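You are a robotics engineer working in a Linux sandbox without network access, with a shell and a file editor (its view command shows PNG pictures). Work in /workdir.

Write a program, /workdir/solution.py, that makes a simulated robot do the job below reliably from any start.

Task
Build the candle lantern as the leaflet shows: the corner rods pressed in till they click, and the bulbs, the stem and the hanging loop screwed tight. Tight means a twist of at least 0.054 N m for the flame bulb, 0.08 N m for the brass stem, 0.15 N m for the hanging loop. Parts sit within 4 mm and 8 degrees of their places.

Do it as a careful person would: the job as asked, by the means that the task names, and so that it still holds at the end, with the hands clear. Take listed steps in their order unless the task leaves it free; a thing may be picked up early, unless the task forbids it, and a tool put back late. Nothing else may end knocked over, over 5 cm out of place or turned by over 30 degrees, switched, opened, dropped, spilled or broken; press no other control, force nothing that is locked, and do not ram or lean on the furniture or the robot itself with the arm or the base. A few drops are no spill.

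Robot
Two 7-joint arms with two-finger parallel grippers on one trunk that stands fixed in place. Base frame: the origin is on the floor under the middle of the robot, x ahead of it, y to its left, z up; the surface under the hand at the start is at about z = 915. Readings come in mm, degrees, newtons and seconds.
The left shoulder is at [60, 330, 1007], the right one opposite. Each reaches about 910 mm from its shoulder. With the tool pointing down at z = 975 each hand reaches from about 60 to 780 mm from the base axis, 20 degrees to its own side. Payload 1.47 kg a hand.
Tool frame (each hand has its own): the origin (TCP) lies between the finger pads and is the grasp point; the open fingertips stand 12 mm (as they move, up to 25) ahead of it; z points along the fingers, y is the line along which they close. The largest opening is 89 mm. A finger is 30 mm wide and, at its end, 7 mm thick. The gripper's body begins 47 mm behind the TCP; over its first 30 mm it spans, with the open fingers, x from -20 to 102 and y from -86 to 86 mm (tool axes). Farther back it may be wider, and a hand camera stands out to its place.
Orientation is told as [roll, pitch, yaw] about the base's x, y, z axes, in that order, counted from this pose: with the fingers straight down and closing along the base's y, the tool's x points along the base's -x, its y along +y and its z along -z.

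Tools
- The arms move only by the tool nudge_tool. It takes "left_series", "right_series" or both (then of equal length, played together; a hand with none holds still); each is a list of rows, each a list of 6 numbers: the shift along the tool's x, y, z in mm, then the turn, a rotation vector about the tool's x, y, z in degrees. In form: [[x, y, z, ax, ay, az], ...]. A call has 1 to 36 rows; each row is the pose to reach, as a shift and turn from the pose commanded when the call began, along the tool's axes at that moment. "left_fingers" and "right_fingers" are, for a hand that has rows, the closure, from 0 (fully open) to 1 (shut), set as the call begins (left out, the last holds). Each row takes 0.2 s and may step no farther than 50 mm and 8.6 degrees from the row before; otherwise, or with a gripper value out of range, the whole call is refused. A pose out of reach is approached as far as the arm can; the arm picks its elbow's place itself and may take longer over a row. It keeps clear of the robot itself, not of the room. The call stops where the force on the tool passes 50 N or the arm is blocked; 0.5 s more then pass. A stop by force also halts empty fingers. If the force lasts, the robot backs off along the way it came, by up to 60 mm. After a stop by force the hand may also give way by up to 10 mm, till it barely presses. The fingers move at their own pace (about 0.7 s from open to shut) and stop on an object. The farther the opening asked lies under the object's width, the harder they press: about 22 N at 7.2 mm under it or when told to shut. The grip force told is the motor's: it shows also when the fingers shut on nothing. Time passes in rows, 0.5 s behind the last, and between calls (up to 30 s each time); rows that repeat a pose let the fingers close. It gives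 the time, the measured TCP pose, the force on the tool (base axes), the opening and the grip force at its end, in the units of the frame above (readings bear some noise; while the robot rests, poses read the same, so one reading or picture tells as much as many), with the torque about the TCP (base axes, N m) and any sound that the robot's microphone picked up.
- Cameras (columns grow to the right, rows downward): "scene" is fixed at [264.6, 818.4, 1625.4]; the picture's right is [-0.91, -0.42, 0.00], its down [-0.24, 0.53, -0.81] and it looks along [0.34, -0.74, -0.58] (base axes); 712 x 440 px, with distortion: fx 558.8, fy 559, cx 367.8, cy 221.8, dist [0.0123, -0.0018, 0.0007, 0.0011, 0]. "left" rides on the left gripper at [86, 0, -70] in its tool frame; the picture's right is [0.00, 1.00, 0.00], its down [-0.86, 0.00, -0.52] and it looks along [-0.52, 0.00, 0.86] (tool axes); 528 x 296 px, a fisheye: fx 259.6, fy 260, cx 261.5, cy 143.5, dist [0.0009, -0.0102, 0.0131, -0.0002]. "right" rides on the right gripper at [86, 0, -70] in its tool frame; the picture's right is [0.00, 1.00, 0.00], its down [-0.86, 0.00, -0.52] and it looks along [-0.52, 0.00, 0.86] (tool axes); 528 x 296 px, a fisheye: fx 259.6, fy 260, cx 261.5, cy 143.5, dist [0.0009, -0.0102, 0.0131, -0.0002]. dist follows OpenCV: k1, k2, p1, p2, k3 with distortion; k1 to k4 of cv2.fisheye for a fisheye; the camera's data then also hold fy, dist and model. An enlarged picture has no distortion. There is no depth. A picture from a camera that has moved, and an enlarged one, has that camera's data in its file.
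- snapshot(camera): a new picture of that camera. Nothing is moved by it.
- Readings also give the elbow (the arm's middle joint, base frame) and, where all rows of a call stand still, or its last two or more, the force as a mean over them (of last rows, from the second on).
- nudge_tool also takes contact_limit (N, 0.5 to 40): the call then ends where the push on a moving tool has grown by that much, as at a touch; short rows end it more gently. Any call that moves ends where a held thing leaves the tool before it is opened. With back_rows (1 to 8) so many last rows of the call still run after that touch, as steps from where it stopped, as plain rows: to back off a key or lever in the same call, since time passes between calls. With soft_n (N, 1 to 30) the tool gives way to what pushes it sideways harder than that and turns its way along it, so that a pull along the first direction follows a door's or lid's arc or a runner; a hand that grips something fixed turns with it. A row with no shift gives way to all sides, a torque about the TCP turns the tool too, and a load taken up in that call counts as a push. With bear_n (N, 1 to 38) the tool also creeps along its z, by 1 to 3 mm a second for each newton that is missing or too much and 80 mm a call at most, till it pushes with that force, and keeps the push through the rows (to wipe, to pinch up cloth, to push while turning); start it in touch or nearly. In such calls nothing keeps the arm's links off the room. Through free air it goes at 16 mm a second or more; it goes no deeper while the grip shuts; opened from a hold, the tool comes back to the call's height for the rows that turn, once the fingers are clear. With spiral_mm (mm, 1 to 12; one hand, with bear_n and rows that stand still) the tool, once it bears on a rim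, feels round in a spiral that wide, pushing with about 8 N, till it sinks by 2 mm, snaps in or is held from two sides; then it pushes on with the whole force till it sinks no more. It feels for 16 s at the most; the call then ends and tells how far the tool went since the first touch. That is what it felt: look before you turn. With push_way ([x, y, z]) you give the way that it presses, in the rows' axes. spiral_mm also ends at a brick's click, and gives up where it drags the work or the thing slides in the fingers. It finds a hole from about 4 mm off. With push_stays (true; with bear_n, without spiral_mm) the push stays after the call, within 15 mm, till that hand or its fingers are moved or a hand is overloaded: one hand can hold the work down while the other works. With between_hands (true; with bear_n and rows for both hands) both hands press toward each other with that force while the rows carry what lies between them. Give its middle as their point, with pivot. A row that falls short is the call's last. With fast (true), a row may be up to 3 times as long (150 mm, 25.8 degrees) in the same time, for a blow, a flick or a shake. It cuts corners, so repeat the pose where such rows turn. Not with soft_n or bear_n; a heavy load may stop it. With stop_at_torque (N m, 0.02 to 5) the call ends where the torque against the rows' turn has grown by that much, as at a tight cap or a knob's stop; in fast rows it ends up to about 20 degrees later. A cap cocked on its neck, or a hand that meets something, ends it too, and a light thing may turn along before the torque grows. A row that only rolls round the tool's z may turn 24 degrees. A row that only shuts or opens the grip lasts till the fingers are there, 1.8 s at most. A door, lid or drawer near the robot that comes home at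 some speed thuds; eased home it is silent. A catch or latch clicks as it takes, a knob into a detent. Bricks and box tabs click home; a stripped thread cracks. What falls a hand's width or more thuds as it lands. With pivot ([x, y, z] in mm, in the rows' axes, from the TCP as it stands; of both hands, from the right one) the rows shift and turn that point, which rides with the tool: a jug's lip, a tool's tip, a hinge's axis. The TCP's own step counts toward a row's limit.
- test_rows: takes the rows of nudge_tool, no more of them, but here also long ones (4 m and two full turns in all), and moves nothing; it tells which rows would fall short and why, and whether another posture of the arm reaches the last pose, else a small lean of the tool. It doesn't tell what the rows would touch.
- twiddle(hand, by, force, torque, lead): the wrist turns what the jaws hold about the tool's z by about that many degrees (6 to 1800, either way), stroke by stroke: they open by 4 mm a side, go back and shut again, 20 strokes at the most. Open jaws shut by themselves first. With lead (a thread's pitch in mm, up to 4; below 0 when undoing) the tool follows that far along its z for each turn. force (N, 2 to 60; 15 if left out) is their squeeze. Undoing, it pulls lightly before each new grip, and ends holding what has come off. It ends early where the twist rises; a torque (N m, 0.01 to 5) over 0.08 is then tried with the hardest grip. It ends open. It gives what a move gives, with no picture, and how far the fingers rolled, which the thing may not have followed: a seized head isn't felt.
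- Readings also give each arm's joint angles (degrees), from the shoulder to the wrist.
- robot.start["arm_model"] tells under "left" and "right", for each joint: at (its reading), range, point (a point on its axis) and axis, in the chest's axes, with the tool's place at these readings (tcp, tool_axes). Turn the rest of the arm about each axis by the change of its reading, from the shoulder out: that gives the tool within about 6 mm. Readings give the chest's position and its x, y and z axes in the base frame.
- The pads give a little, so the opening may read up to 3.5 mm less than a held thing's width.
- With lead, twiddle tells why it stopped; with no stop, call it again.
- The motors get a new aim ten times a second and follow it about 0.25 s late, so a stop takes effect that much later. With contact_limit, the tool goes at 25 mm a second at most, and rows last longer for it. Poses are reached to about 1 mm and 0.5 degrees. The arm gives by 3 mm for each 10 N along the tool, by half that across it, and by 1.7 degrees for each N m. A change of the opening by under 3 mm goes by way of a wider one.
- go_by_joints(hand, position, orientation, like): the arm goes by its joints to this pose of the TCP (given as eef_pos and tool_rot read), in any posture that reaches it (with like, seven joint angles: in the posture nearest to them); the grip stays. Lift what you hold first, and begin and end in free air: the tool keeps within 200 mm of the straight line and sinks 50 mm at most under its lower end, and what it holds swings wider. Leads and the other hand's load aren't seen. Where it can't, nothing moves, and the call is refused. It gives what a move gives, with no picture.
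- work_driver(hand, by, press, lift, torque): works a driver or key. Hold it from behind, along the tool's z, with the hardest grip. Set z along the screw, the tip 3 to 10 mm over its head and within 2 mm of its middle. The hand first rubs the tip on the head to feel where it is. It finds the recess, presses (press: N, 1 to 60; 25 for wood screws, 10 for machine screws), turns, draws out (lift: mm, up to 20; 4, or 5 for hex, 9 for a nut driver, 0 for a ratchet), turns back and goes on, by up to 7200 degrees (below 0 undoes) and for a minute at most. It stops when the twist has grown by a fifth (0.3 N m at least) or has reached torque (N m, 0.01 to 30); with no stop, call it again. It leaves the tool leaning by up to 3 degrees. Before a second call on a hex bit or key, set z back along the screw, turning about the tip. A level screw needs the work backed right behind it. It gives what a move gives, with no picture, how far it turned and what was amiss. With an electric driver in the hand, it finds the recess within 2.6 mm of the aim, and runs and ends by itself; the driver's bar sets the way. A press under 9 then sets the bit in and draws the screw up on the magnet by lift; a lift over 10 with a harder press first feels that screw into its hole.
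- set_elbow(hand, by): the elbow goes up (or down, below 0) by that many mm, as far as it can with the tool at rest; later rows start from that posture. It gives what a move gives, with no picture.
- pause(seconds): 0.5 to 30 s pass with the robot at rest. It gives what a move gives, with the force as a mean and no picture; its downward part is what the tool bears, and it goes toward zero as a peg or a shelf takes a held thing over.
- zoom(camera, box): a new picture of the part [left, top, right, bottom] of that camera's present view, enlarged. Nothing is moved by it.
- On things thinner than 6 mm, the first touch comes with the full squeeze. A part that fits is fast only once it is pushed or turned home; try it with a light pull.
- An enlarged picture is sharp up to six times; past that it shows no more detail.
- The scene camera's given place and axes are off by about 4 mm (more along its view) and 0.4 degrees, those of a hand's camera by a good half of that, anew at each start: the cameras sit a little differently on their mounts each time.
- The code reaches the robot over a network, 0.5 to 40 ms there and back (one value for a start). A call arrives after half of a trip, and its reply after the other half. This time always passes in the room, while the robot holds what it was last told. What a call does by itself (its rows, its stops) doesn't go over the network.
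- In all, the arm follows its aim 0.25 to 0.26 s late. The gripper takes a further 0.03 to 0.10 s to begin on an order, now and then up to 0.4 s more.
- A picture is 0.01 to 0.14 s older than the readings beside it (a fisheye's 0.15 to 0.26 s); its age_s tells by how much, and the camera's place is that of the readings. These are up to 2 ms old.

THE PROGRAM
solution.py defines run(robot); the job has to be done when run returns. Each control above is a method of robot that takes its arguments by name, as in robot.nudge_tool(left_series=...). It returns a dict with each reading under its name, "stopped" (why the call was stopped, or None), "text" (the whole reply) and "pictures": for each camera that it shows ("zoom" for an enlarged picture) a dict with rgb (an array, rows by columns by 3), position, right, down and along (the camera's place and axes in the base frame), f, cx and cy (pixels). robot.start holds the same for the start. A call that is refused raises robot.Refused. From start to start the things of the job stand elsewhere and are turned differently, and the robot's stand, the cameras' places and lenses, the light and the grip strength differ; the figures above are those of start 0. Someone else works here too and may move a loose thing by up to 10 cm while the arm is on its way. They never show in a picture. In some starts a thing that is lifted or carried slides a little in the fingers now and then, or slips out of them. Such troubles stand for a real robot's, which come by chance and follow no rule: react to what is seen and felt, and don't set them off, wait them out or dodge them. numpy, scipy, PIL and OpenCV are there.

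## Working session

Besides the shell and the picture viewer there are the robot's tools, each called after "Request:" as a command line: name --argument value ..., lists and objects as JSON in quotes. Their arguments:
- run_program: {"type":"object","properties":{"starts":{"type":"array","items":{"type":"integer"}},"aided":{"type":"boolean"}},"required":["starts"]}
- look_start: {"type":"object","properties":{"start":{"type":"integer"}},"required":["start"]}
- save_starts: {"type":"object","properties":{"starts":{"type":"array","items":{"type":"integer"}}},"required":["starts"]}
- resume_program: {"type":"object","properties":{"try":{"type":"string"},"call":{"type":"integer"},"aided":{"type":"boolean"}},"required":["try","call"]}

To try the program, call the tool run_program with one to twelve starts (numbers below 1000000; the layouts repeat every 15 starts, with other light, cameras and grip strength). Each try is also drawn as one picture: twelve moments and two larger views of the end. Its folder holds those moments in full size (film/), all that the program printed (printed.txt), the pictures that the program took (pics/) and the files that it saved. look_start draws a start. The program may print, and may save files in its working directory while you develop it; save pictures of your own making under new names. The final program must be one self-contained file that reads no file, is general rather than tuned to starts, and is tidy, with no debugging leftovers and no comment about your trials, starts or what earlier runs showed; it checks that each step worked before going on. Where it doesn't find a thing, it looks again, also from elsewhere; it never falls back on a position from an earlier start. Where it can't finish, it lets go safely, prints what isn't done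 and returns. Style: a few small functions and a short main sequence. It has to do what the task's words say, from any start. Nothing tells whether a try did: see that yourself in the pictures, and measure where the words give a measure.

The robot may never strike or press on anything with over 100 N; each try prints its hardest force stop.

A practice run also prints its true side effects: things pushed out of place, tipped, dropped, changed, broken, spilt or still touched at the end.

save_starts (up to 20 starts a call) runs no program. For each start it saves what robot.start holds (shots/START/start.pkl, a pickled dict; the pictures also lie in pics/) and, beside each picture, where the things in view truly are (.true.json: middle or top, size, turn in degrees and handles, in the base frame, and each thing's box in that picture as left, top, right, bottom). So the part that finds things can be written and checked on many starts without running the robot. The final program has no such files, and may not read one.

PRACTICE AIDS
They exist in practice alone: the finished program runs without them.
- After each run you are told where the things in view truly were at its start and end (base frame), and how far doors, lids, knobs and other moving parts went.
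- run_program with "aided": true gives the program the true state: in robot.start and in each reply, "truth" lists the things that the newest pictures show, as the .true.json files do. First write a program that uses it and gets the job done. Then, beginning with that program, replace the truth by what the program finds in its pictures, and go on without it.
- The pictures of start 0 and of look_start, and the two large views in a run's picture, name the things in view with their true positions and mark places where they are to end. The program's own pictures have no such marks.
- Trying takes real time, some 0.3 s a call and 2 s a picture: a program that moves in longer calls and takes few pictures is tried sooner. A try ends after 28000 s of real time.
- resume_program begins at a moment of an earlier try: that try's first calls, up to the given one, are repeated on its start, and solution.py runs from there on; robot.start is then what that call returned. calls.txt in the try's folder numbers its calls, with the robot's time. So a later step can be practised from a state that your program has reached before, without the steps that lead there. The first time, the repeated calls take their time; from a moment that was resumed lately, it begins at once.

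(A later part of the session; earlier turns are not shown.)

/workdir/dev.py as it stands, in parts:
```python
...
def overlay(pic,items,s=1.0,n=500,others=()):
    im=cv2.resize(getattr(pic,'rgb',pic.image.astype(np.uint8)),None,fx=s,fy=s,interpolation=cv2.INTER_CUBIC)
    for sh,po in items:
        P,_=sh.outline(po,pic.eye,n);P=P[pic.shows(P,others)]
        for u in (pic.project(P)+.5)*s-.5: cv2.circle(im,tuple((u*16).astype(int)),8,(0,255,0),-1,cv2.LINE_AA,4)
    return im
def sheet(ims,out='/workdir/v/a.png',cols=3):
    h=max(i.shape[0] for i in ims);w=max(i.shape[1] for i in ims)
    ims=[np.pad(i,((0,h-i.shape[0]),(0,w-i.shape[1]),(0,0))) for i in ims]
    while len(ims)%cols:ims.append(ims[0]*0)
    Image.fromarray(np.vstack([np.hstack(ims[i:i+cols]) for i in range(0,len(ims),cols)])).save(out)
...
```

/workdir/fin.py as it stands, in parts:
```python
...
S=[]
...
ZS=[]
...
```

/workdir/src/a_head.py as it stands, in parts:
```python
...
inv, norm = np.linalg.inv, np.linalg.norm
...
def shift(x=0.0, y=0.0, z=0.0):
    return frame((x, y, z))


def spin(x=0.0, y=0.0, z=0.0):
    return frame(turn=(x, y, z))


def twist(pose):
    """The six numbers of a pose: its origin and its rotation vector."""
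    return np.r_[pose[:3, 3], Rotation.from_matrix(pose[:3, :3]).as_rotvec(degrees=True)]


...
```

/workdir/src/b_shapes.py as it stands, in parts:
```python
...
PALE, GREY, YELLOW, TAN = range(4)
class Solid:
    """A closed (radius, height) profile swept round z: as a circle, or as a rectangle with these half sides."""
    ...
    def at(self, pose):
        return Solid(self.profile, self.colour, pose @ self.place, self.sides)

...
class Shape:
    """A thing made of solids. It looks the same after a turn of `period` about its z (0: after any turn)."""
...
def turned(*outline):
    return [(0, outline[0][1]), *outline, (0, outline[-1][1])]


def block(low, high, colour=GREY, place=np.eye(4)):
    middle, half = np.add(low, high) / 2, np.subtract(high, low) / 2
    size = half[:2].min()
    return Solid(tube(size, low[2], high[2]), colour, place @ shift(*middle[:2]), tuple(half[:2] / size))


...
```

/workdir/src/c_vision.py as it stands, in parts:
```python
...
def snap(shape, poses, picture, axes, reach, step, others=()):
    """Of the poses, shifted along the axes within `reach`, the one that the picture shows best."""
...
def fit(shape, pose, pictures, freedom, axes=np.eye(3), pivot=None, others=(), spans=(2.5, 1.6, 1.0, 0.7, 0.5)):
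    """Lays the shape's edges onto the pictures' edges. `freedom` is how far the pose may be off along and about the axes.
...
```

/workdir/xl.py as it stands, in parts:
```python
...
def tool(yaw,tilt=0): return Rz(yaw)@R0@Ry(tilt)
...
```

```bash
cd /workdir && cat src/i_steps.py; cat build.py dbg.py dev.py js.py fin.py mock.py
```

```text
# ---------------------------------------------------------------- screwing

@dataclass
class Thread:
    """How far a part sinks and turns till it is tight, the twist that it needs and gets (N m), and the height of the TCP on it."""
    sink: float
    angle: float
    needs: float
    gets: float
    height: float


def come_over(bench, thing, height, opening):
    """Brings an upright hand round a part of the lantern, its TCP at a height on the part's axis. Gives the hand."""
    def goal():
        point = carry(thing.pose, (0, 0, height))
        azimuth = bearing(point - hand.shoulder)
        return aimed(point, azimuth + (wrap(bearing(thing.pose[:3, 0]) - azimuth - 10, 180) + 10 if thing.shape is LOOP else 0))

    point = carry(thing.pose, (0, 0, height + 25))
    hand = max(bench.hands, key=lambda hand: min(hand.slack(aimed(point, 0)), 30) + 5 * (hand is bench.at_work))
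    clear = thing.shape.high[2] - height + fingertip(opening) + 5
    hand.travel(hand.leaned(shift(z=clear + 10) @ goal(), 4), opening)
    locate_host(hand, thing.host, [hand.look(thing.middle, 0.85 * thing.host.shape.radius)])
    hand.settle(hand.leaned(shift(z=clear) @ goal(), 4))
    if hand.descend(goal()) > 4:
        raise Trouble(f"the fingers met something beside the {thing.shape.name}")
    hand.settle(goal())
    return hand


def twiddle(hand, thread):
    """Screws a round part in; gives the angle turned, and whether it ended tight."""
    turned = 0.0
    for _ in range(4):
        text = hand.act("twiddle", by=thread.angle + 200, force=15, torque=thread.gets, lead=min(360 * thread.sink / thread.angle, 4))["text"]
        turned += sum(abs(float(angle)) for angle in re.findall(r"fingers rolled: (-?[\d.]+)", text))
        slipped = re.search(r"slip, at about ([\d.]+)", text)
        if "stopped:" in text:
            return turned, "rose to the torque" in text or bool(slipped and float(slipped[1]) > 1.2 * thread.needs)
    return turned, False


def cinch(hand, torque):
    """Turns on in small steps till the twist, as the mean of some readings, is reached; tells whether it was."""
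    for _ in range(20):
        held = np.mean([hand.bench.call("pause", seconds=0.5)[f"{hand.side}_moment"][2] for _ in range(8)])
        log("  twist", round(held, 3), hand.pose, hand.opening, hand.read("ft_force"))  #DBG
        if held > torque:
            return True
        hand.follow([hand.aim @ spin(z=2)])
    return False


def wind(hand, thread):
    """Screws a flat part in by half turns, the fingers opening wide between them; gives the angle turned, and whether it ended tight."""
    turned, tight = 0.0, False
    for _ in range(18):
        hand.grip(0)
        if hand.opening < 3:
            break
        winding = hand.bearings(hand.pose)[2]
        stroke = [hand.aim @ spin(z=angle) for angle in np.linspace(0, winding + 80, int((winding + 80) / 5) + 2)[1:]]
        stop = hand.follow(stroke, bear_n=3, stop_at_torque=0.1)
        log("stroke", stop and stop[:60], round(turned), hand.pose, hand.read("ft_force"), hand.read("moment"))  #DBG
        tight = bool(stop) and cinch(hand, thread.gets)
        turned += winding - hand.bearings(hand.pose)[2]
        if tight:
            break
        if hand.bearings(hand.pose)[2] < -60:
            hand.grip(50)
            hand.follow([hand.aim @ spin(z=-angle) for angle in (*range(20, 181, 20), 180)])
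    hand.grip(50)
    return turned, tight


def tighten(bench, thing, thread, progress):
    """Screws a part that stands in its thread tight. `progress` lists the angles that it has been turned by."""
    hand = come_over(bench, thing, thread.height, 50 if thing.shape is LOOP else GRASPS[thing.shape].width + 16)
    turned, tight = (wind if thing.shape is LOOP else twiddle)(hand, thread)
    progress.append(turned)
    thing.seat = thing.seat @ spin(z=-turned)
    log("tight", thing.shape.name, tight, progress)  #DBG
    if tight and sum(progress) < 0.5 * thread.angle and thing.shape is not LOOP:
        hand.act("twiddle", by=-sum(progress) - 30, force=15, torque=2 * thread.gets, lead=-360 * thread.sink / thread.angle)
        progress.clear()
        raise Trouble(f"the {thing.shape.name} jammed in its thread")
    if not tight:
        raise Trouble(f"the {thing.shape.name} did not come tight")
    thing.seat = thing.seat @ shift(z=-thread.sink)
    hand.lift(55)


# ---------------------------------------------------------------- the steps

@dataclass
class Step:
    """A step of the leaflet: the part, what it goes on, its seats there, how deep it goes in, and its thread if it has one."""
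    shape: Shape
    host: Shape
    seats: list
    entry: float
    thread: Thread = None


def raised(places, height):
    return [place @ shift(z=height) for place in places]


CANDLE_STEPS = [Step(SPACER, BASE, [shift(z=9)], 62), Step(CROSS, BASE, [shift(z=31)], 40), Step(SLEEVE, CROSS, raised(SOCKETS, 15), 45),
                Step(BULB, CROSS, raised(SOCKETS, 55), 5, Thread(6, 880, 0.054, 0.1, 40))]
CAGE_STEPS = [Step(ROD, BASE, raised(CORNERS, 15.5), 15.5), Step(STEM, BASE, [shift(z=63.8)], 7, Thread(3.8, 1450, 0.08, 0.12, 147)),
              Step(TOP, BASE, [shift(z=166.5)], 38)]
CROWN_STEPS = [Step(ROSETTE, BASE, [shift(z=226.5)], 18), Step(LOOP, BASE, [shift(z=238.3)], 5.7, Thread(4.3, 1550, 0.15, 0.21, 46))]


def free_site(bench, thing, cost, gap):
    """The cheapest place on the table where a thing keeps a gap from all others."""
    relief, foot = Relief(bench.besides(thing)), thing.shape.cloud[thing.shape.cloud[:, 2] < 9]
    layer = relief.layers[Relief.GAPS.index(gap)]
    places = [np.array([x, y, TABLE]) for x, y in itertools.product(range(350, 640, 5), range(-250, 400, 5))]
    for place in sorted(places, key=lambda place: cost(place) + 0.1 * norm(place - thing.pose[:3, 3])):
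        for turn in sorted(range(-45, 45, 9), key=abs) if thing.shape is BASE else [0]:
            site = frame(place, (0, 0, bearing(thing.pose[:3, 0]) + turn))
            points = carry(site, foot)
            if points[:, 0].min() > 310 and layer[relief.cells(points)].max() < TABLE:
                return site
    raise Trouble(f"there is no free place for the {thing.shape.name}")


def spans(bench, place):
    """How far a place is from the left and from the right shoulder."""
    return [norm((place - hand.shoulder)[:2]) for hand in bench.hands]


def place_base(bench):
    """Sets the base where an upright hand can reach the top of the finished lantern."""
    def cost(place):
        left, right = spans(bench, place)
        return 3 * max(min(left, right) - 520, 0) + max(right - 560, 0) + 0.5 * max(left - 560, 0)

    base = bench.stock(BASE)[0]
    if min(spans(bench, base.pose[:3, 3])) > 530:
        move(bench, base, free_site(bench, base, cost, 12))
    bench.loose.remove(base)
    bench.lantern.append(base)


def make_room(bench):
    """Moves the parts that go on last to a handier place, if the cage would keep the hands from them."""
    def cost(place):
        return 3 * max(240 - norm(place - base.pose[:3, 3]), 0) + max(spans(bench, place)[side] - 520, 0)

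    base = bench.lantern[0]
    side = bench.hands.index(bench.nearest(base.middle))
    by_then = bench.fixtures + bench.lantern + [Thing(step.shape, base.pose @ seat) for step in CAGE_STEPS for seat in step.seats]
    for step in CROWN_STEPS:
        for thing in bench.stock(step.shape):
            merit = 0 if thing.lying else plan(bench, [thing], [base.pose @ step.seats[0]], step.entry + 8, base, by_then)[0]
            log("room", thing.shape.name, round(merit, 1), norm(thing.middle - base.middle))  #DBG
            if merit < 26.5:
                site = free_site(bench, thing, cost, 30)
                if plan(bench, [thing], [site], 45)[0] > max(merit + 2, 15):
                    move(bench, thing, site)


def click_home(hand, clicks):
    """Presses a rod till it has been heard to click."""
    for force in (12, 15, 18):
        if hand.bench.clicks == clicks:
            hand.press(force, 6, soft_n=2)
    if hand.bench.clicks == clicks:
        raise Trouble("the rod did not click")


def seen_in_place(bench, thing):
    """Whether a part is seen on its seat, from where the hand is or else from two other sides."""
    hand, others, radius = bench.at_work, bench.besides(thing), thing.shape.radius + 30
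    for winding in (None, 70, -70):
        picture = hand.look(thing.middle, radius) if winding is None else hand.view(thing.middle, radius, winding, 0, 200)
        pose = snap(thing.shape, [thing.pose], picture, np.eye(3)[:2], 4, 1, others)
        pose, share = fit(thing.shape, pose, [picture], (2, 2, 2, 2, 2, 3), others=others)
        log("check", thing.shape.name, twist(inv(thing.pose) @ pose), round(share, 2), show=(picture, [(thing.shape, pose)], others))  #DBG
        if share > 0.5:
            return True
    return False


def add_part(bench, step):
    """Puts one part of a step on a free seat; gives it as built in."""
    host = bench.built(step.host)[0]
    seats = [seat for seat in step.seats if all(norm((seat - thing.seat)[:2, 3]) > 10 for thing in bench.built(step.shape))]
    hand = take(bench, supply(bench, step.shape), [host.pose @ seat for seat in seats], step.entry + 8, host)
    goal, seat = line_up(hand, host, seats, step.entry)
    clicks = bench.clicks
    insert(hand, goal, step.entry)
    if step.shape is ROD:
        click_home(hand, clicks)
    turn = bearing((inv(host.pose @ seat) @ hand.pose @ hand.load.pose)[:3, 0]) if step.shape is LOOP else 0
    thing = Thing(step.shape, host.pose @ seat @ spin(z=turn), host)
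    bench.lantern.append(thing)
    let_go(hand)
    if not seen_in_place(bench, thing):
        fallen = Thing(thing.shape, thing.pose)
        if search(bench, fallen):
            bench.lantern.remove(thing)
            bench.loose.append(fallen)
            raise Trouble(f"the {thing.shape.name} fell off the lantern")
        print(f"The {thing.shape.name} was felt to go into its place, but could not be seen there.")
    return thing


def square_cross(bench):
    """Turns the cross, which has some play on its post, back to the middle of that play."""
    base, cross = bench.lantern[0], bench.built(CROSS)[0]
    for _ in range(3):
        hand = bench.at_work
        picture = hand.view(cross.middle, 100, 0, 0, 260)
        for host in (base, cross):
            locate_host(hand, host, [picture])
        skew = bearing(cross.seat[:3, 0])
        log("skew", round(skew, 1))  #DBG
        if abs(skew) < 2:
            return
        hand = come_over(bench, min(bench.built(BULB), key=lambda bulb: min(spans(bench, bulb.middle))), 40, 40)
        hand.grip(GRASPS[BULB].width - 4)
        hand.settle(moved(hand.pose, np.array([0, 0, 0, 0, 0, -skew]), cross.middle))
        hand.grip(40)
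        hand.lift(55)


def empty_hands(bench):
    """Puts back what a hand still holds, counts what it lost as lying where it was taken, and draws the hand up."""
    for hand in bench.hands:
        if hand.load and holds(hand):
            set_down(hand, hand.origin.pose)
        elif hand.load:
            bench.loose.append(hand.origin)
            hand.load = None
        elif hand.read("grip_force") > 5:
            hand.grip(hand.opening + 16)
    if bench.at_work and bench.at_work.pose[2, 3] < TABLE + 320:
        bench.at_work.lift(50)


def persist(bench, action, *arguments):
    """Does something; after any trouble it frees the hands, looks for what is missing and tries again."""
    trouble = None
    for _ in range(6):
        try:
            if trouble:
                print(f"Trying again: {trouble}.")
                empty_hands(bench)
                if trouble.missing and not search(bench, trouble.missing) and trouble.missing.shape in SMALL_PARTS:
                    bench.loose.remove(trouble.missing)
            return action(bench, *arguments)
        except Trouble as latest:
            log("TROUBLE", latest)  #DBG
            trouble = latest
    raise trouble


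def carry_out(bench, steps, to_do):
    for step in steps:
        for _ in step.seats:
            thing = persist(bench, add_part, step)
            if step.thread:
                persist(bench, tighten, thing, step.thread, [])
            to_do.remove(step.shape.name)


def retire(bench):
    """Lets go safely and takes both hands away."""
    empty_hands(bench)
    for hand in sorted(bench.hands, key=lambda hand: hand is not bench.at_work):
        hand.park()


def run(robot):
    bench = Bench(robot)
    to_do = [step.shape.name for step in CANDLE_STEPS + CAGE_STEPS + CROWN_STEPS for _ in step.seats]
    try:
        persist(bench, take_stock)
        persist(bench, place_base)
        persist(bench, make_room)
        carry_out(bench, CANDLE_STEPS, to_do)
        persist(bench, square_cross)
        for step in CROWN_STEPS:
            persist(bench, supply, step.shape)
        persist(bench, make_room)
        carry_out(bench, CAGE_STEPS + CROWN_STEPS, to_do)
        print("The lantern is built.")
    except Trouble as trouble:
        print(f"Gave up: {trouble}. Not done: {', '.join(to_do)}.")
    try:
        persist(bench, retire)
    except Trouble as trouble:
        print(f"The hands are not clear: {trouble}.")
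import glob,sys,re
final=len(sys.argv)>1 and sys.argv[1]=='final'
s=''.join(open(f).read() for f in sorted(glob.glob('/workdir/src/*.py')))
if final: s=''.join(l for l in s.splitlines(True) if '#DBG' not in l)
else:
    s=s.replace('inv, norm = ',"import sys;sys.path.insert(0,'/workdir')\nfrom dbg import log,trace,os\ninv, norm = ",1)
    if len(sys.argv)>1: s+=open(sys.argv[1]).read()
open('/workdir/solution.py','w').write(s)
import os,time,pickle
import numpy as np,cv2
STATE={'n':0,'t':0,'bench':None}
def fmt(v):
    if isinstance(v,np.ndarray) and v.ndim==0: v=float(v)
    if isinstance(v,np.ndarray) and v.shape==(4,4):
        return f"<{v[0,3]:.1f},{v[1,3]:.1f},{v[2,3]-915:.1f} y{np.degrees(np.arctan2(v[1,0],v[0,0])):.1f} l{np.degrees(np.arccos(np.clip(v[2,2],-1,1))):.1f}>"
    if isinstance(v,(np.ndarray,list,tuple)): return '['+' '.join(fmt(x) for x in v)+']'
    if isinstance(v,(float,np.floating)): return f'{v:.2f}'.rstrip('0').rstrip('.') if abs(v)<10 else f'{v:.1f}'.rstrip('0').rstrip('.')
    return str(v)
def log(*a,show=None):
    open('log.txt','a').write(f"{STATE['n']} {STATE['t']:.0f}s "+' '.join(fmt(x) for x in a)+'\n')
    if show:
        pic=show[0];im=pic.image.clip(0,255).astype(np.uint8)
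        for (sh,po),col in zip(show[1],[(0,255,0),(255,0,255),(0,200,255)]*9):
            P,_=sh.outline(po,pic.eye,300+int(3*sh.radius));P=P[pic.shows(P,[o for o in (show[2] if len(show)>2 else []) if tuple(o)[0] is not sh])]
            for u in pic.project(P): cv2.circle(im,tuple((u*16).astype(int)),8,col,-1,cv2.LINE_AA,4)
        cv2.imwrite(f"o{STATE['n']:03d}_{a[0].strip()}.jpg",im[...,::-1])
def trace(bench,name,args,r):
    STATE['n']+=1;STATE['t']=bench.reading['time'];STATE['bench']=bench
    x=' | '.join(l for l in r['text'].split('\n') if not l.startswith(('left_','right_','chest','time','left joints','right joints','stops so far')) and l.strip())
    x=x.replace("the force on the tool changed by as much as was asked; the commanded pose now lies on the row's line, as far along as the tool got",'touch')
    s=args.get('hand') or args.get('camera') or ('left' if 'left_series' in args else 'right' if 'right_series' in args else bench.at_work.side)
    R=bench.reading
    if s in('left','right'):
        open('trace.txt','a').write(f"{STATE['n']} {R['time']} {name} {s} rows={len(args.get(s+'_series',[]))} {({k:v for k,v in args.items() if 'series' not in k})} p={R[s+'_eef_pos']} r={R[s+'_tool_rot']} F={R[s+'_ft_force']} M={R[s+'_moment']} o={R[s+'_opening']} g={R[s+'_grip_force']} J={R[s+'_joint angles']} {x if name!='zoom' else ''}\n")
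    if name not in('zoom','set_elbow') and x and not x.endswith('touch'): log('   !',name,x[:260])
    if name=='zoom':
        h=[h for h in bench.hands if h.side==s]
        if h: pickle.dump((STATE['n'],s,h[0].pose,h[0].opening,(h[0].level,h[0].mount),r.get('truth'),h[0].load and (h[0].load.shape.name,h[0].load.pose),[(t.shape.name,t.pose) for t in bench.things]),open('zooms.pkl','ab'))
import glob,json,time,pickle,sys,os
def log(*a,**k):
    import dbg;print(" ".join(dbg.fmt(x) for x in a))
for _f in sorted(glob.glob('/workdir/src/*.py')): exec(compile(open(_f).read(),_f,'exec'))
from PIL import Image
np.set_printoptions(precision=2,suppress=True,linewidth=170)
def load(f,corr=np.eye(4)):
    d=json.load(open(f[:-4]+'.json'));d['rgb']=np.array(Image.open(f).convert('RGB'));p=Picture(d);p.pose=p.given@corr;p.rgb=d['rgb'];p.name=f;return p
def zooms(run): return [load(f) for f in sorted(glob.glob(f'/workdir/runs/{run}*/pics/*zoom.png'))]
def overlay(pic,items,s=1.0,n=500,others=()):
    im=cv2.resize(getattr(pic,'rgb',pic.image.astype(np.uint8)),None,fx=s,fy=s,interpolation=cv2.INTER_CUBIC)
    for sh,po in items:
        P,_=sh.outline(po,pic.eye,n);P=P[pic.shows(P,others)]
        for u in (pic.project(P)+.5)*s-.5: cv2.circle(im,tuple((u*16).astype(int)),8,(0,255,0),-1,cv2.LINE_AA,4)
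    return im
def sheet(ims,out='/workdir/v/a.png',cols=3):
    h=max(i.shape[0] for i in ims);w=max(i.shape[1] for i in ims)
    ims=[np.pad(i,((0,h-i.shape[0]),(0,w-i.shape[1]),(0,0))) for i in ims]
    while len(ims)%cols:ims.append(ims[0]*0)
    Image.fromarray(np.vstack([np.hstack(ims[i:i+cols]) for i in range(0,len(ims),cols)])).save(out)
def side(pc,o,w,h,s):
    d=np.array(o[:2])-pc.eye[:2];d/=np.linalg.norm(d);e=np.array([d[1],-d[0],0])
    u,z=np.meshgrid(np.arange(-w*s,w*s)/s,np.arange(h[1]*s,h[0]*s,-1)/s)
    P=np.array([o[0],o[1],915])+u[...,None]*e+z[...,None]*[0,0,1]
    g=pc.project(P).astype(np.float32);im=cv2.remap(pc.rgb,g[...,0],g[...,1],cv2.INTER_CUBIC)
    st=5 if s>4 else 20
    for k in range(h[0],h[1]):
        if k%st==0: cv2.line(im,(0,int((h[1]-k)*s)),(im.shape[1],int((h[1]-k)*s)),(0,160,255),1);cv2.putText(im,str(k),(2,int((h[1]-k)*s)-2),0,.4,(255,0,0))
    for k in range(-w,w):
        if k%st==0: cv2.line(im,(int((k+w)*s),0),(int((k+w)*s),im.shape[0]),(0,160,255),1)
    return im
def ray(pc,u): return pc.pose[:3,:3]@np.append((np.asarray(u,float)-pc.centre)/pc.focal,1)
def onz(pc,u,z):
    d=ray(pc,u);return pc.eye+d*(z-pc.eye[2])/d[2]
def tri(obs):
    M=np.zeros((3,3));b=np.zeros(3)
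    for pc,u in obs:
        d=unit(ray(pc,u));m=np.eye(3)-np.outer(d,d);M+=m;b+=m@pc.eye
    return np.linalg.solve(M,b)
def Z(run):
    f=open(f'/workdir/runs/{run}/zooms.pkl','rb');o=[]
    while 1:
        try:o.append(pickle.load(f))
        except EOFError:return o
SHAPES={s.name:s for s in (BASE,SPACER,CROSS,SLEEVE,BULB,ROD,STEM,TOP,ROSETTE,LOOP,ROD_RACK,BULB_RACK,LEAFLET)}
def true_near(tr,name,p):
    c=[t for t in tr or [] if name.split()[-1] in t['name']]
    return min(c,key=lambda t:norm(np.array(t['centre'])-p)) if c else None
def replay(run):
    zs=Z(run);fs=sorted(glob.glob(f'/workdir/runs/{run}/pics/*zoom.png'),key=lambda f:int(os.path.basename(f).split('_')[0]))
    return {z[0]:(z,f) for z,f in zip([z for z in zs],fs)} if len(zs)==len(fs) else print('count',len(zs),len(fs))
def pic_at(R,n):
    z,f=R[n];p=load(f);lv,mt=z[4];p.pose=lv@p.given@mt;p.blockers=[(gripper(round(z[3])),z[2])];p.z=z;p.tool=z[2];return p
def calls(run):
    import ast;o={}
    for l in open(f'/workdir/runs/{run}/trace.txt'):
        n=int(l.split()[0]);g=lambda k:np.array(ast.literal_eval(re.search(' '+k+r'=(\[.*?\])',l)[1]))
        P=frame(g('p'));P[:3,:3]=Rotation.from_euler('xyz',g('r'),degrees=True).as_matrix()*(-1,1,-1)
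        o[n]=dict(pose=P,F=g('F'),M=g('M'),line=l,name=l.split()[2],side=l.split()[3])
    return o
import sys,cv2,numpy as np
run=sys.argv[1];size=int(sys.argv[2]);cols=int(sys.argv[3])
ims=[cv2.imread(f if '/' in f else f'runs/{run}/o{f}.jpg') for f in sys.argv[4:]]
ims=[cv2.resize(i,None,fx=size/max(i.shape),fy=size/max(i.shape)) for i in ims]
ims=[np.pad(i,((0,size-i.shape[0]),(0,size-i.shape[1]),(0,0))) for i in ims]
while len(ims)%cols: ims.append(ims[0]*0)
cv2.imwrite('v/a.png',np.vstack([np.hstack(ims[i:i+cols]) for i in range(0,len(ims),cols)]))
from dev import *
def from_fisheye(d,f=420):
    K=np.array([[d['f'],0,d['cx']],[0,d['fy'],d['cy']],[0,0,1]]);R=Rotation.from_rotvec([15,0,0],degrees=True).as_matrix()
    P=np.array([[f,0,299.5],[0,f,199.5],[0,0,1]])
    m=cv2.fisheye.initUndistortRectifyMap(K,np.array(d['dist']),R,P,(600,400),cv2.CV_32FC1)
    G=np.array([d['right'],d['down'],d['along']]).T@R.T
    e=dict(rgb=cv2.remap(np.asarray(d['rgb']),*m,cv2.INTER_CUBIC),right=G[:,0],down=G[:,1],along=G[:,2],position=d['position'],f=f,cx=299.5+.3,cy=199.5+.3)
    p=Picture(e);p.rgb=e['rgb'];return p
def toolpose(s,side):
    d=s["pictures"][side];G=np.eye(4);G[:3,:3]=np.array([d["right"],d["down"],d["along"]]).T;G[:3,3]=d["position"];return G@inv(CAMERA)
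    P=frame(s[side+'_eef_pos']);P[:3,:3]=Rotation.from_euler('xyz',s[side+'_tool_rot'],degrees=True).as_matrix()*(-1,1,-1);return P
S=[]
for n in range(35):
    s=pickle.load(open(f'shots/{n}/start.pkl','rb'))
    for side in('left','right'):
        p=from_fisheye(s['pictures'][side]);p.tool=toolpose(s,side);p.tag=(n,side,s[side+'_opening']);S.append(p)
ZS=[]
for n in (0,1,2,3,45,46,47,48,49,50,51,52):
    p=zooms(f'021_start{n}/'[:-1])[0] if 0 else load(glob.glob(f'runs/021_start{n}/pics/*zoom.png')[0])
    f=glob.glob(f'runs/021_start{n}/pics/*left.json');d=json.load(open(f[0])) if f else None
    if d:
        G=np.eye(4);G[:3,:3]=np.array([d['right'],d['down'],d['along']]).T;G[:3,3]=d['position']
    p.tool=G@inv(CAMERA) if d else None;p.tag=(n,'left');ZS.append(p)
def tips(a=14.2,y0=44.5,zt=11,zb=-27,b=15.3,y1=51.5,tip=11.8):
    f=[block((-a,y0,zb),(a,y0+2.2,zt)),block((-b,y0+2,tip-41),(b,y1,tip))]
    return Shape('tips',[s.at(spin(z=t)) for t in(0,180) for s in f])
def solve(sh,p,rot=.3):
    pose,share=fit(sh,p.tool,[p],(3,3,3,rot,rot,rot),p.tool[:3,:3],p.tool[:3,3],spans=(4,2.5,1.6,1,.7,.5))
    return pose,share
if __name__=='__main__':
    sh=tips();out=[]
    for p in S+[p for p in ZS if p.tool is not None]:
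        pose,share=solve(sh,p);d=inv(p.tool)@pose;out.append(np.r_[twist(d),share])
    out=np.array(out);print(out[:70].mean(0),out[:70].std(0));print(out[0:70:2].mean(0),out[1:70:2].mean(0));print(out[:8],out[70:])
    print(twist(inv(S[0].tool)@S[0].given@spin(x=15)@inv(CAMERA)))
    sheet([overlay(p,[(sh,solve(sh,p)[0])],2.3,1500) for p in (S[0],S[5])],cols=1)
import sys,pickle,time,json,glob,os
import numpy as np
import solution as S
from solution import *
import dbg
OUT=[]
def log(*a,**k):
    if a[0] in('plan','TROUBLE','room','set down','tight') and a[0] in SHOW: OUT.append(' '.join(dbg.fmt(x) for x in a))
SHOW=('plan','TROUBLE','room','set down')
S.log=log;S.trace=lambda *a:None
class Robot:
    class Refused(Exception):pass
    def __init__(s,n):
        s.start=pickle.load(open(f'shots/{n}/start.pkl','rb'));s.r=dict(s.start);s.b=None;s.n=0
    def nudge_tool(s,**k):
        side='left' if 'left_series' in k else 'right';h=s.b.hands[side=='right'];rows=k[side+'_series'];assert 0<len(rows)<=36
        prev=np.eye(4)
        for r in rows:
            p=frame(r[:3],r[3:]);d=twist(inv(prev)@p);prev=p
            assert norm(d[:3])<=50 and (norm(d[3:])<=8.6 or (norm(d[3:5])<.1 and norm(d[3:])<24)),(d,)
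        p=h.pose@p;stop=None
        if 'contact_limit' in k: p=shift(z=2)@p
        if h.slack(p)<-3: OUT.append(f'REACH {h.slack(p):.0f}')
        s.r[side+'_eef_pos']=p[:3,3];s.r[side+'_tool_rot']=Rotation.from_matrix(p[:3,:3]*(-1,1,-1)).as_euler('xyz',degrees=True);s.r[side+'_joint angles']=[0]*7
        if side+'_fingers' in k:
            o=np.interp(k[side+'_fingers'],(0,.4,.65,.85,1),(89,52.7,31.2,12.7,0));f=sys._getframe(4).f_code.co_name if len(rows)==2 else ''
            g=sys._getframe(4).f_locals
            if f=='close_on': s.r[side+'_opening']=g['grasp'].width;s.r[side+'_grip_force']=22
            else: s.r[side+'_opening']=max(o,6);s.r[side+'_grip_force']=0
        if 'stop_at_torque' in k:
            s.n+=1;stop='torque' if s.n>8 else None
        s.r['stopped']=stop;s.r['text']='heard: snap';return s.r
    def zoom(s,**k): return dict(s.r,pictures={'zoom':dict(s.start['pictures']['left'],rgb=np.zeros((4,4,3)))})
    def twiddle(s,**k): return dict(s.r,text=f"fingers rolled: {k['by']-200}\nstopped: the twist at the wrist rose to the torque asked for")
    def pause(s,**k): return dict(s.r,left_moment=[0,0,.3],right_moment=[0,0,.3])
S.fit=lambda shape,pose,*a,**k:(pose,.9);S.pin_down=S.fit;S.snap=lambda shape,poses,*a,**k:poses[0]
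def stock(bench):
    bench.robot.b=bench;T={}
    for n in range(N%15,35,15):
        for f in glob.glob(f'shots/{n}/pics/*.true.json'):
            d=json.load(open(f));d=d if isinstance(d,list) else d.get('things',d)
            for t in d:
                if all(u['name']!=t['name'] or norm(np.subtract(u['centre'],t['centre']))>8 for u in T.values()): T[len(T)]=t
    key=dict(base=BASE,spacer=SPACER,cross=CROSS,sleeve=SLEEVE,bulb=BULB,frame=TOP,rosette=ROSETTE,rod=ROD);rods=[]
    for t in T.values():
        sh=key[t['name'].split()[-1]];p=frame((*t['centre'][:2],915),(0,0,t['yaw']))
        if sh is ROD: rods.append(np.array(t['centre'][:2]));continue
        if t.get('tilt',0)>30: p=shift(z=t['centre'][2]-926)@p@resting(sh,96)
        bench.loose.append(Thing(sh,p))
    rods.sort(key=lambda r:-r[1]);d=unit(rods[0]-rods[-1]);rack=frame((*(rods[0]-100*d),915),(0,0,bearing(d)-90))
    bench.loose+=[Thing(s,rack@h) for s,h in zip([ROD]*4+[STEM],ROD_HOLES)]
    bench.fixtures=[Thing(ROD_RACK,rack),Thing(FENCE,shift(0,max(bench.stock(CROSS)[0].middle[1],bench.stock(TOP)[0].middle[1])+170,915)),Thing(LEAFLET,shift(812,bench.stock(BASE)[0].middle[1]+90,915))]
    lp={0:(326,-216),3:(529,109),9:(393,82),4:(740,187)}.get(N%15)
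    loop=Thing(LOOP,frame((*(lp or (760,100)),915),(0,0,37*N)));bench.loose.append(loop)
    if not lp and Relief(bench.besides(loop)).layers[-1][Relief([]).cells(loop.middle[None])][0]>915: loop.pose=free_site(bench,loop,lambda p:0,30)
S.take_stock=stock
for N in map(int,sys.argv[1:]):
    OUT.clear();t=time.time();run(Robot(N));print('==',N,round(time.time()-t),'s')
    print('; '.join(o.replace('plan ','').split(' <')[0] if o.startswith('plan') else o for o in OUT))
```

```bash
cd /workdir && ls runs | tail -25; ls runs/020_start45/pics | head -8; cat runs/020_start45/pics/0{01,02,20}*zoom.json 2>/dev/null | head -c 2500; nproc; free -g
```

```text
019_start2
019_start3
019_start4
019_start5
019_start9
020_start45
020_start46
020_start47
020_start48
020_start49
020_start50
020_start51
020_start52
021_start0
021_start1
021_start2
021_start3
021_start45
021_start46
021_start47
021_start48
021_start49
021_start50
021_start51
021_start52
000_left.json
000_left.png
000_right.json
000_right.png
000_scene.json
000_scene.png
005_zoom.json
005_zoom.png
2
               total        used        free      shared  buff/cache   available
Mem:               3           0           3           0           0           3
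Swap:              0           0           0
```

```bash
cd /workdir && python3 fin.py
```

```text
[ 1.24  0.05  0.51  0.   -0.01  0.02  0.42] [1.32 0.85 1.06 0.09 0.05 0.1  0.08]
[ 1.34  0.17  0.56 -0.   -0.02 -0.01  0.41] [ 1.14 -0.07  0.47  0.    0.    0.05  0.43]
[[ 0.39 -0.06 -0.02  0.08  0.   -0.15  0.32]
 [ 2.6  -0.29  0.03 -0.03  0.03  0.06  0.37]
 [-0.01 -1.01 -0.33  0.16  0.   -0.15  0.28]
 [-0.39 -0.47  0.06 -0.1   0.09  0.05  0.48]
 [ 2.68  0.66  0.74 -0.    0.03 -0.03  0.48]
 [ 2.71  0.38 -1.78  0.08  0.03  0.15  0.42]
 [-0.02 -0.22  0.81 -0.05  0.03  0.01  0.48]
 [ 0.88 -0.43  1.54  0.05 -0.01  0.    0.43]] [[ 0.3   0.18  1.15 -0.03 -0.01 -0.12  0.38]
 [ 1.69 -1.99 -0.69  0.01 -0.07 -0.08  0.32]
 [ 2.63  0.76  1.2  -0.02  0.05 -0.    0.43]
 [-0.16  0.02  0.75 -0.05  0.03 -0.05  0.46]
 [ 0.56 -1.14  1.18  0.03 -0.01 -0.04  0.42]
 [ 0.31 -1.55 -0.18 -0.13 -0.04  0.06  0.45]
 [ 1.02 -0.6   0.15  0.    0.07 -0.02  0.46]
 [-0.71 -0.54  1.42  0.12 -0.01 -0.05  0.41]
 [ 3.12 -0.01 -0.15 -0.31  0.16  0.22  0.35]
 [ 1.37  0.52  0.8  -0.02  0.01 -0.02  0.43]
 [ 1.1   2.13  0.95 -0.06  0.02 -0.07  0.45]
 [ 2.62  0.48 -0.59 -0.09  0.07  0.04  0.42]]
[-0.    0.01  0.   -0.    0.    0.  ]
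```

```bash
cd /workdir && cat runs/020_start45/pics/005_zoom.json; echo; cat runs/020_start45/pics/000_left.json; echo; ls runs/021_start45/pics; cat runs/021_start45/pics/*zoom.json; cat runs/021_start45/calls.txt | head
```

```text
{"position": [424.7, 278.6, 1301.6], "right": [0.9981, -0.0614, 0.0005], "down": [-0.0527, -0.8536, 0.5183], "along": [-0.0313, -0.5173, -0.8552], "f": 484.6, "cx": 266.3, "cy": 265.2, "age_s": 0.196}
{"position": [287.5, 121.4, 1293.5], "right": [0.0007, 1.0, 0.0013], "down": [0.8564, -0.0012, 0.5164], "along": [0.5164, 0.0008, -0.8564], "f": 259.6, "cx": 261.5, "cy": 143.5, "fy": 260.0, "dist": [0.0009, -0.0102, 0.0131, -0.0002], "model": "fisheye", "age_s": 0.193}
000_left.json
000_left.png
000_right.json
000_right.png
000_scene.json
000_scene.png
001_zoom.json
001_zoom.png
{"position": [287.4, 121.5, 1293.5], "right": [0.0009, 1.0, 0.0014], "down": [0.8565, -0.0015, 0.5163], "along": [0.5163, 0.0008, -0.8565], "f": 348.8, "cx": 262.6, "cy": 139.9, "age_s": 0.19}1 0.0 s zoom
```

View /workdir/v/a.png

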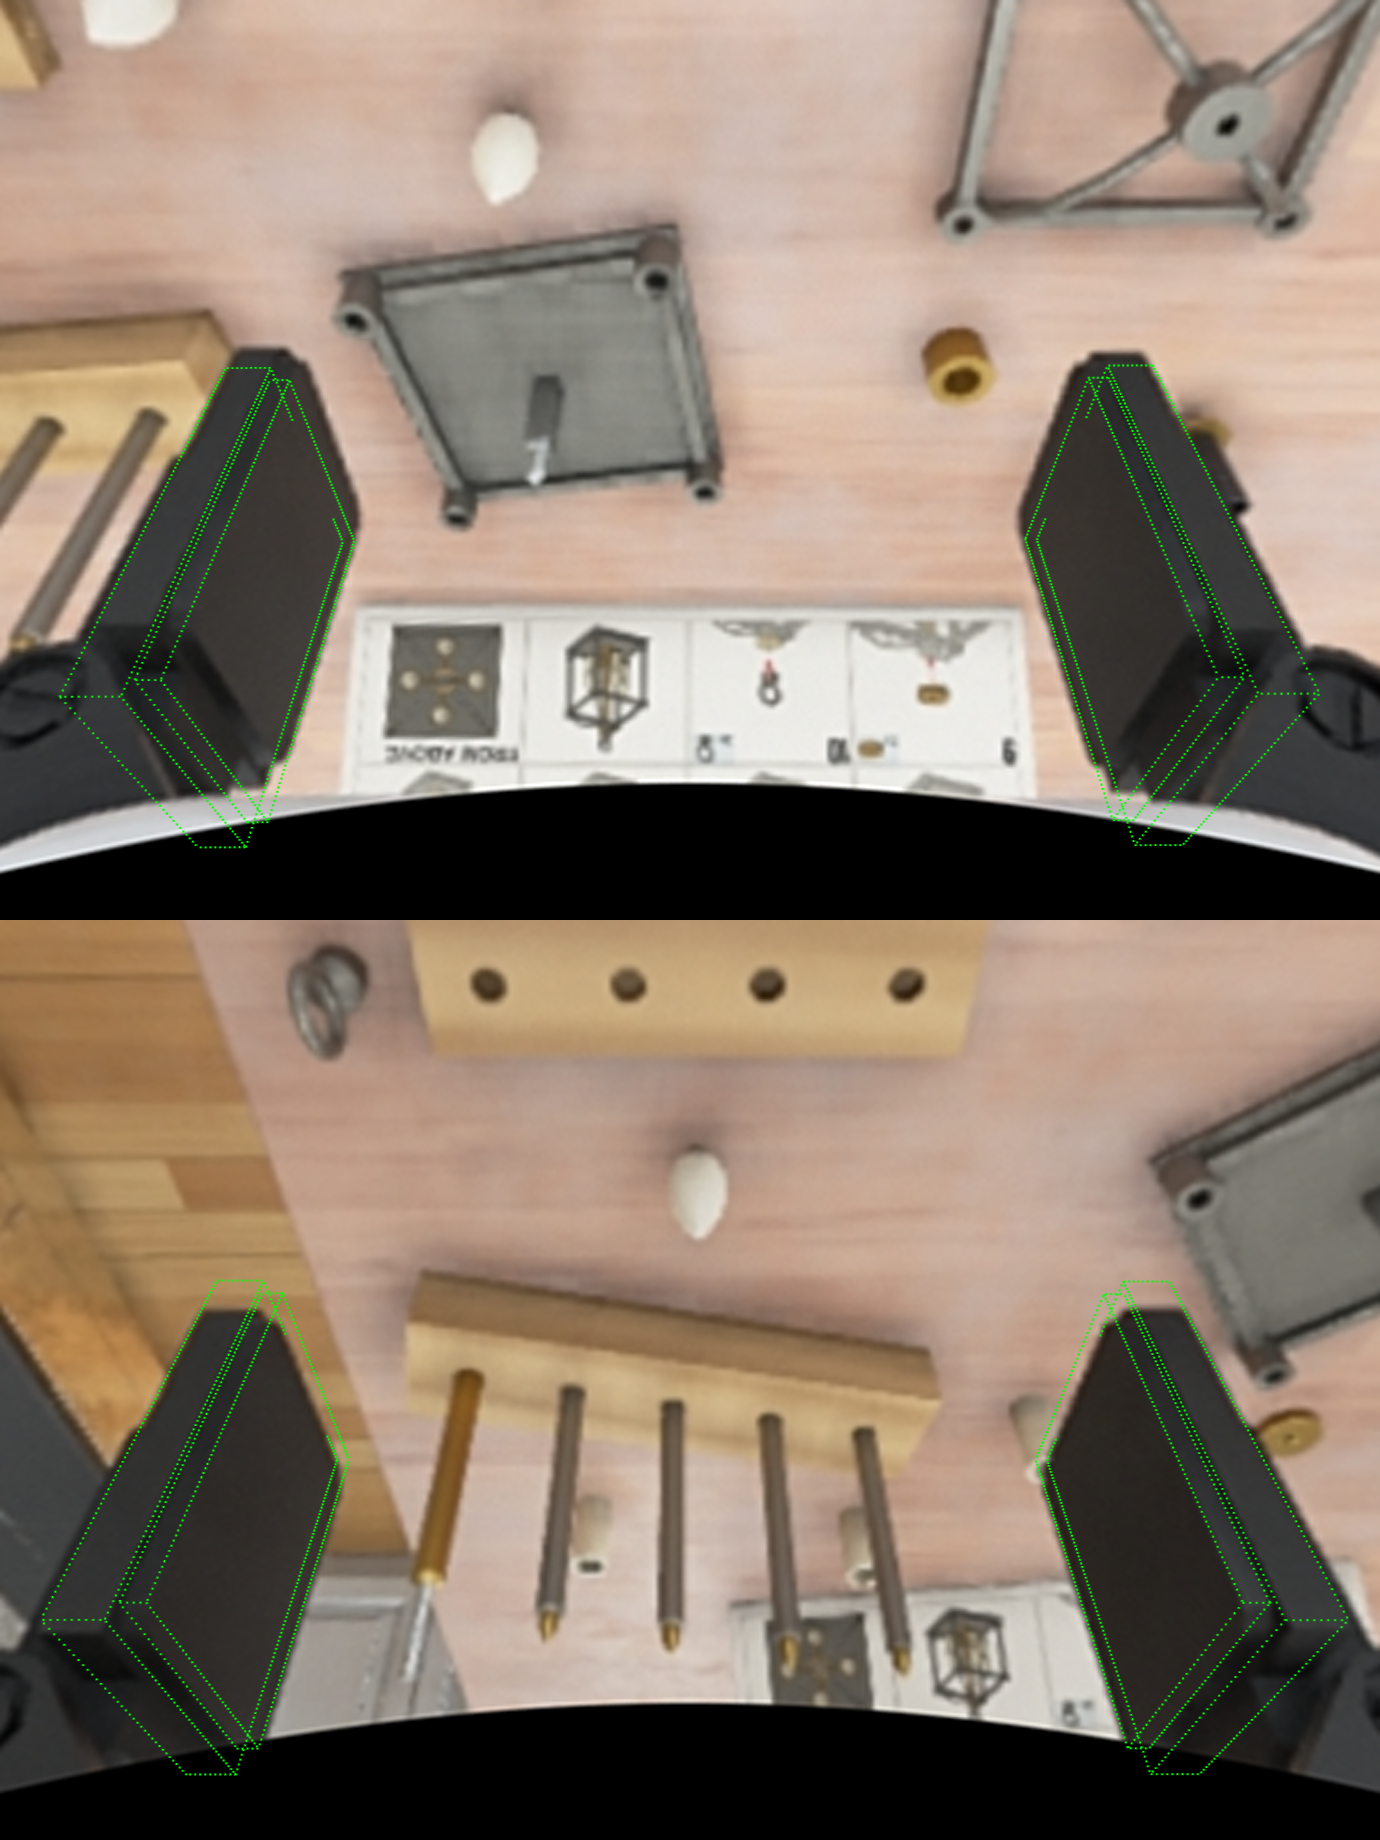

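```bash
cd /workdir && cat > fin2.py <<'E'
from dev import *
import fin
from fin import S,ZS
def tips(c=2.0,t=7.0,half=15.3,tip=11.8,y0=44.5,L=30,cy=2.0):
    # axis of the solid along tool y
    prof=turned((half-c,y0),(half,y0+cy),(half,y0+t))
    s=Solid(prof,GREY,shift(z=tip-L)@spin(x=-90),(1,L/half))
    sh=Shape('tips',[s,s.at(spin(z=180))]);sh.sharp[:]=False
    return sh
def crop(p):
    # keep only the part near the tips
    p.blockers=[(Shape('x',[block((-30,-90,-60),(30,90,-12))]),p.tool)]
def solve(sh,p,rot=.01):
    pose=snap(sh,[p.tool],p,p.tool[:3,:3].T,4.5,.75)
    return fit(sh,pose,[p],(3,3,3,rot,rot,rot),p.tool[:3,:3],p.tool[:3,3],spans=(1.6,1,.7,.5))
A=S+[p for p in ZS if p.tool is not None]
for p in A: crop(p)
def ev(sh,A=A):
    return np.array([np.r_[twist(inv(p.tool)@po)[:3],s] for p in A for po,s in [solve(sh,p)]])
if __name__=='__main__':
    sh=tips();out=ev(sh);print(out[:70].mean(0),out[:70].std(0),out[70:].mean(0));print(out[:8],out[70:])
    sheet([overlay(p,[(sh,solve(sh,p)[0])],2.3,1500)[300:800] for p in (S[0],S[5],S[9])],cols=1)
E
time python3 fin2.py
```

```text
[-0.28 -0.14  0.22  0.66] [2.53 1.3  2.74 0.06] [-0.7  -0.36  0.13  0.65]
[[ 0.18 -0.12  3.5   0.55]
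 [-2.43 -1.41  1.03  0.77]
 [-3.59 -3.66 -0.18  0.68]
 [-0.32 -0.42  0.26  0.6 ]
 [-4.18  0.67  3.55  0.82]
 [-4.15  0.34 -1.79  0.58]
 [-0.02 -0.22  3.38  0.61]
 [ 0.88 -0.39 -0.36  0.63]] [[ 0.2   0.23  2.77  0.65]
 [-3.79 -3.43  0.44  0.64]
 [ 2.59  0.76 -1.39  0.66]
 [-1.9  -1.23  0.89  0.53]
 [ 0.36 -1.08 -0.39  0.65]
 [ 0.17 -1.55 -2.5   0.68]
 [ 0.88 -0.64  2.02  0.59]
 [-0.78 -0.53  1.01  0.67]
 [-3.88 -0.15 -1.09  0.62]
 [ 1.28  0.57 -0.72  0.66]
 [ 1.04  2.23 -1.04  0.67]
 [-4.57  0.54  1.56  0.72]]
real	0m6.654s
user	0m5.371s
sys	0m0.734s
```

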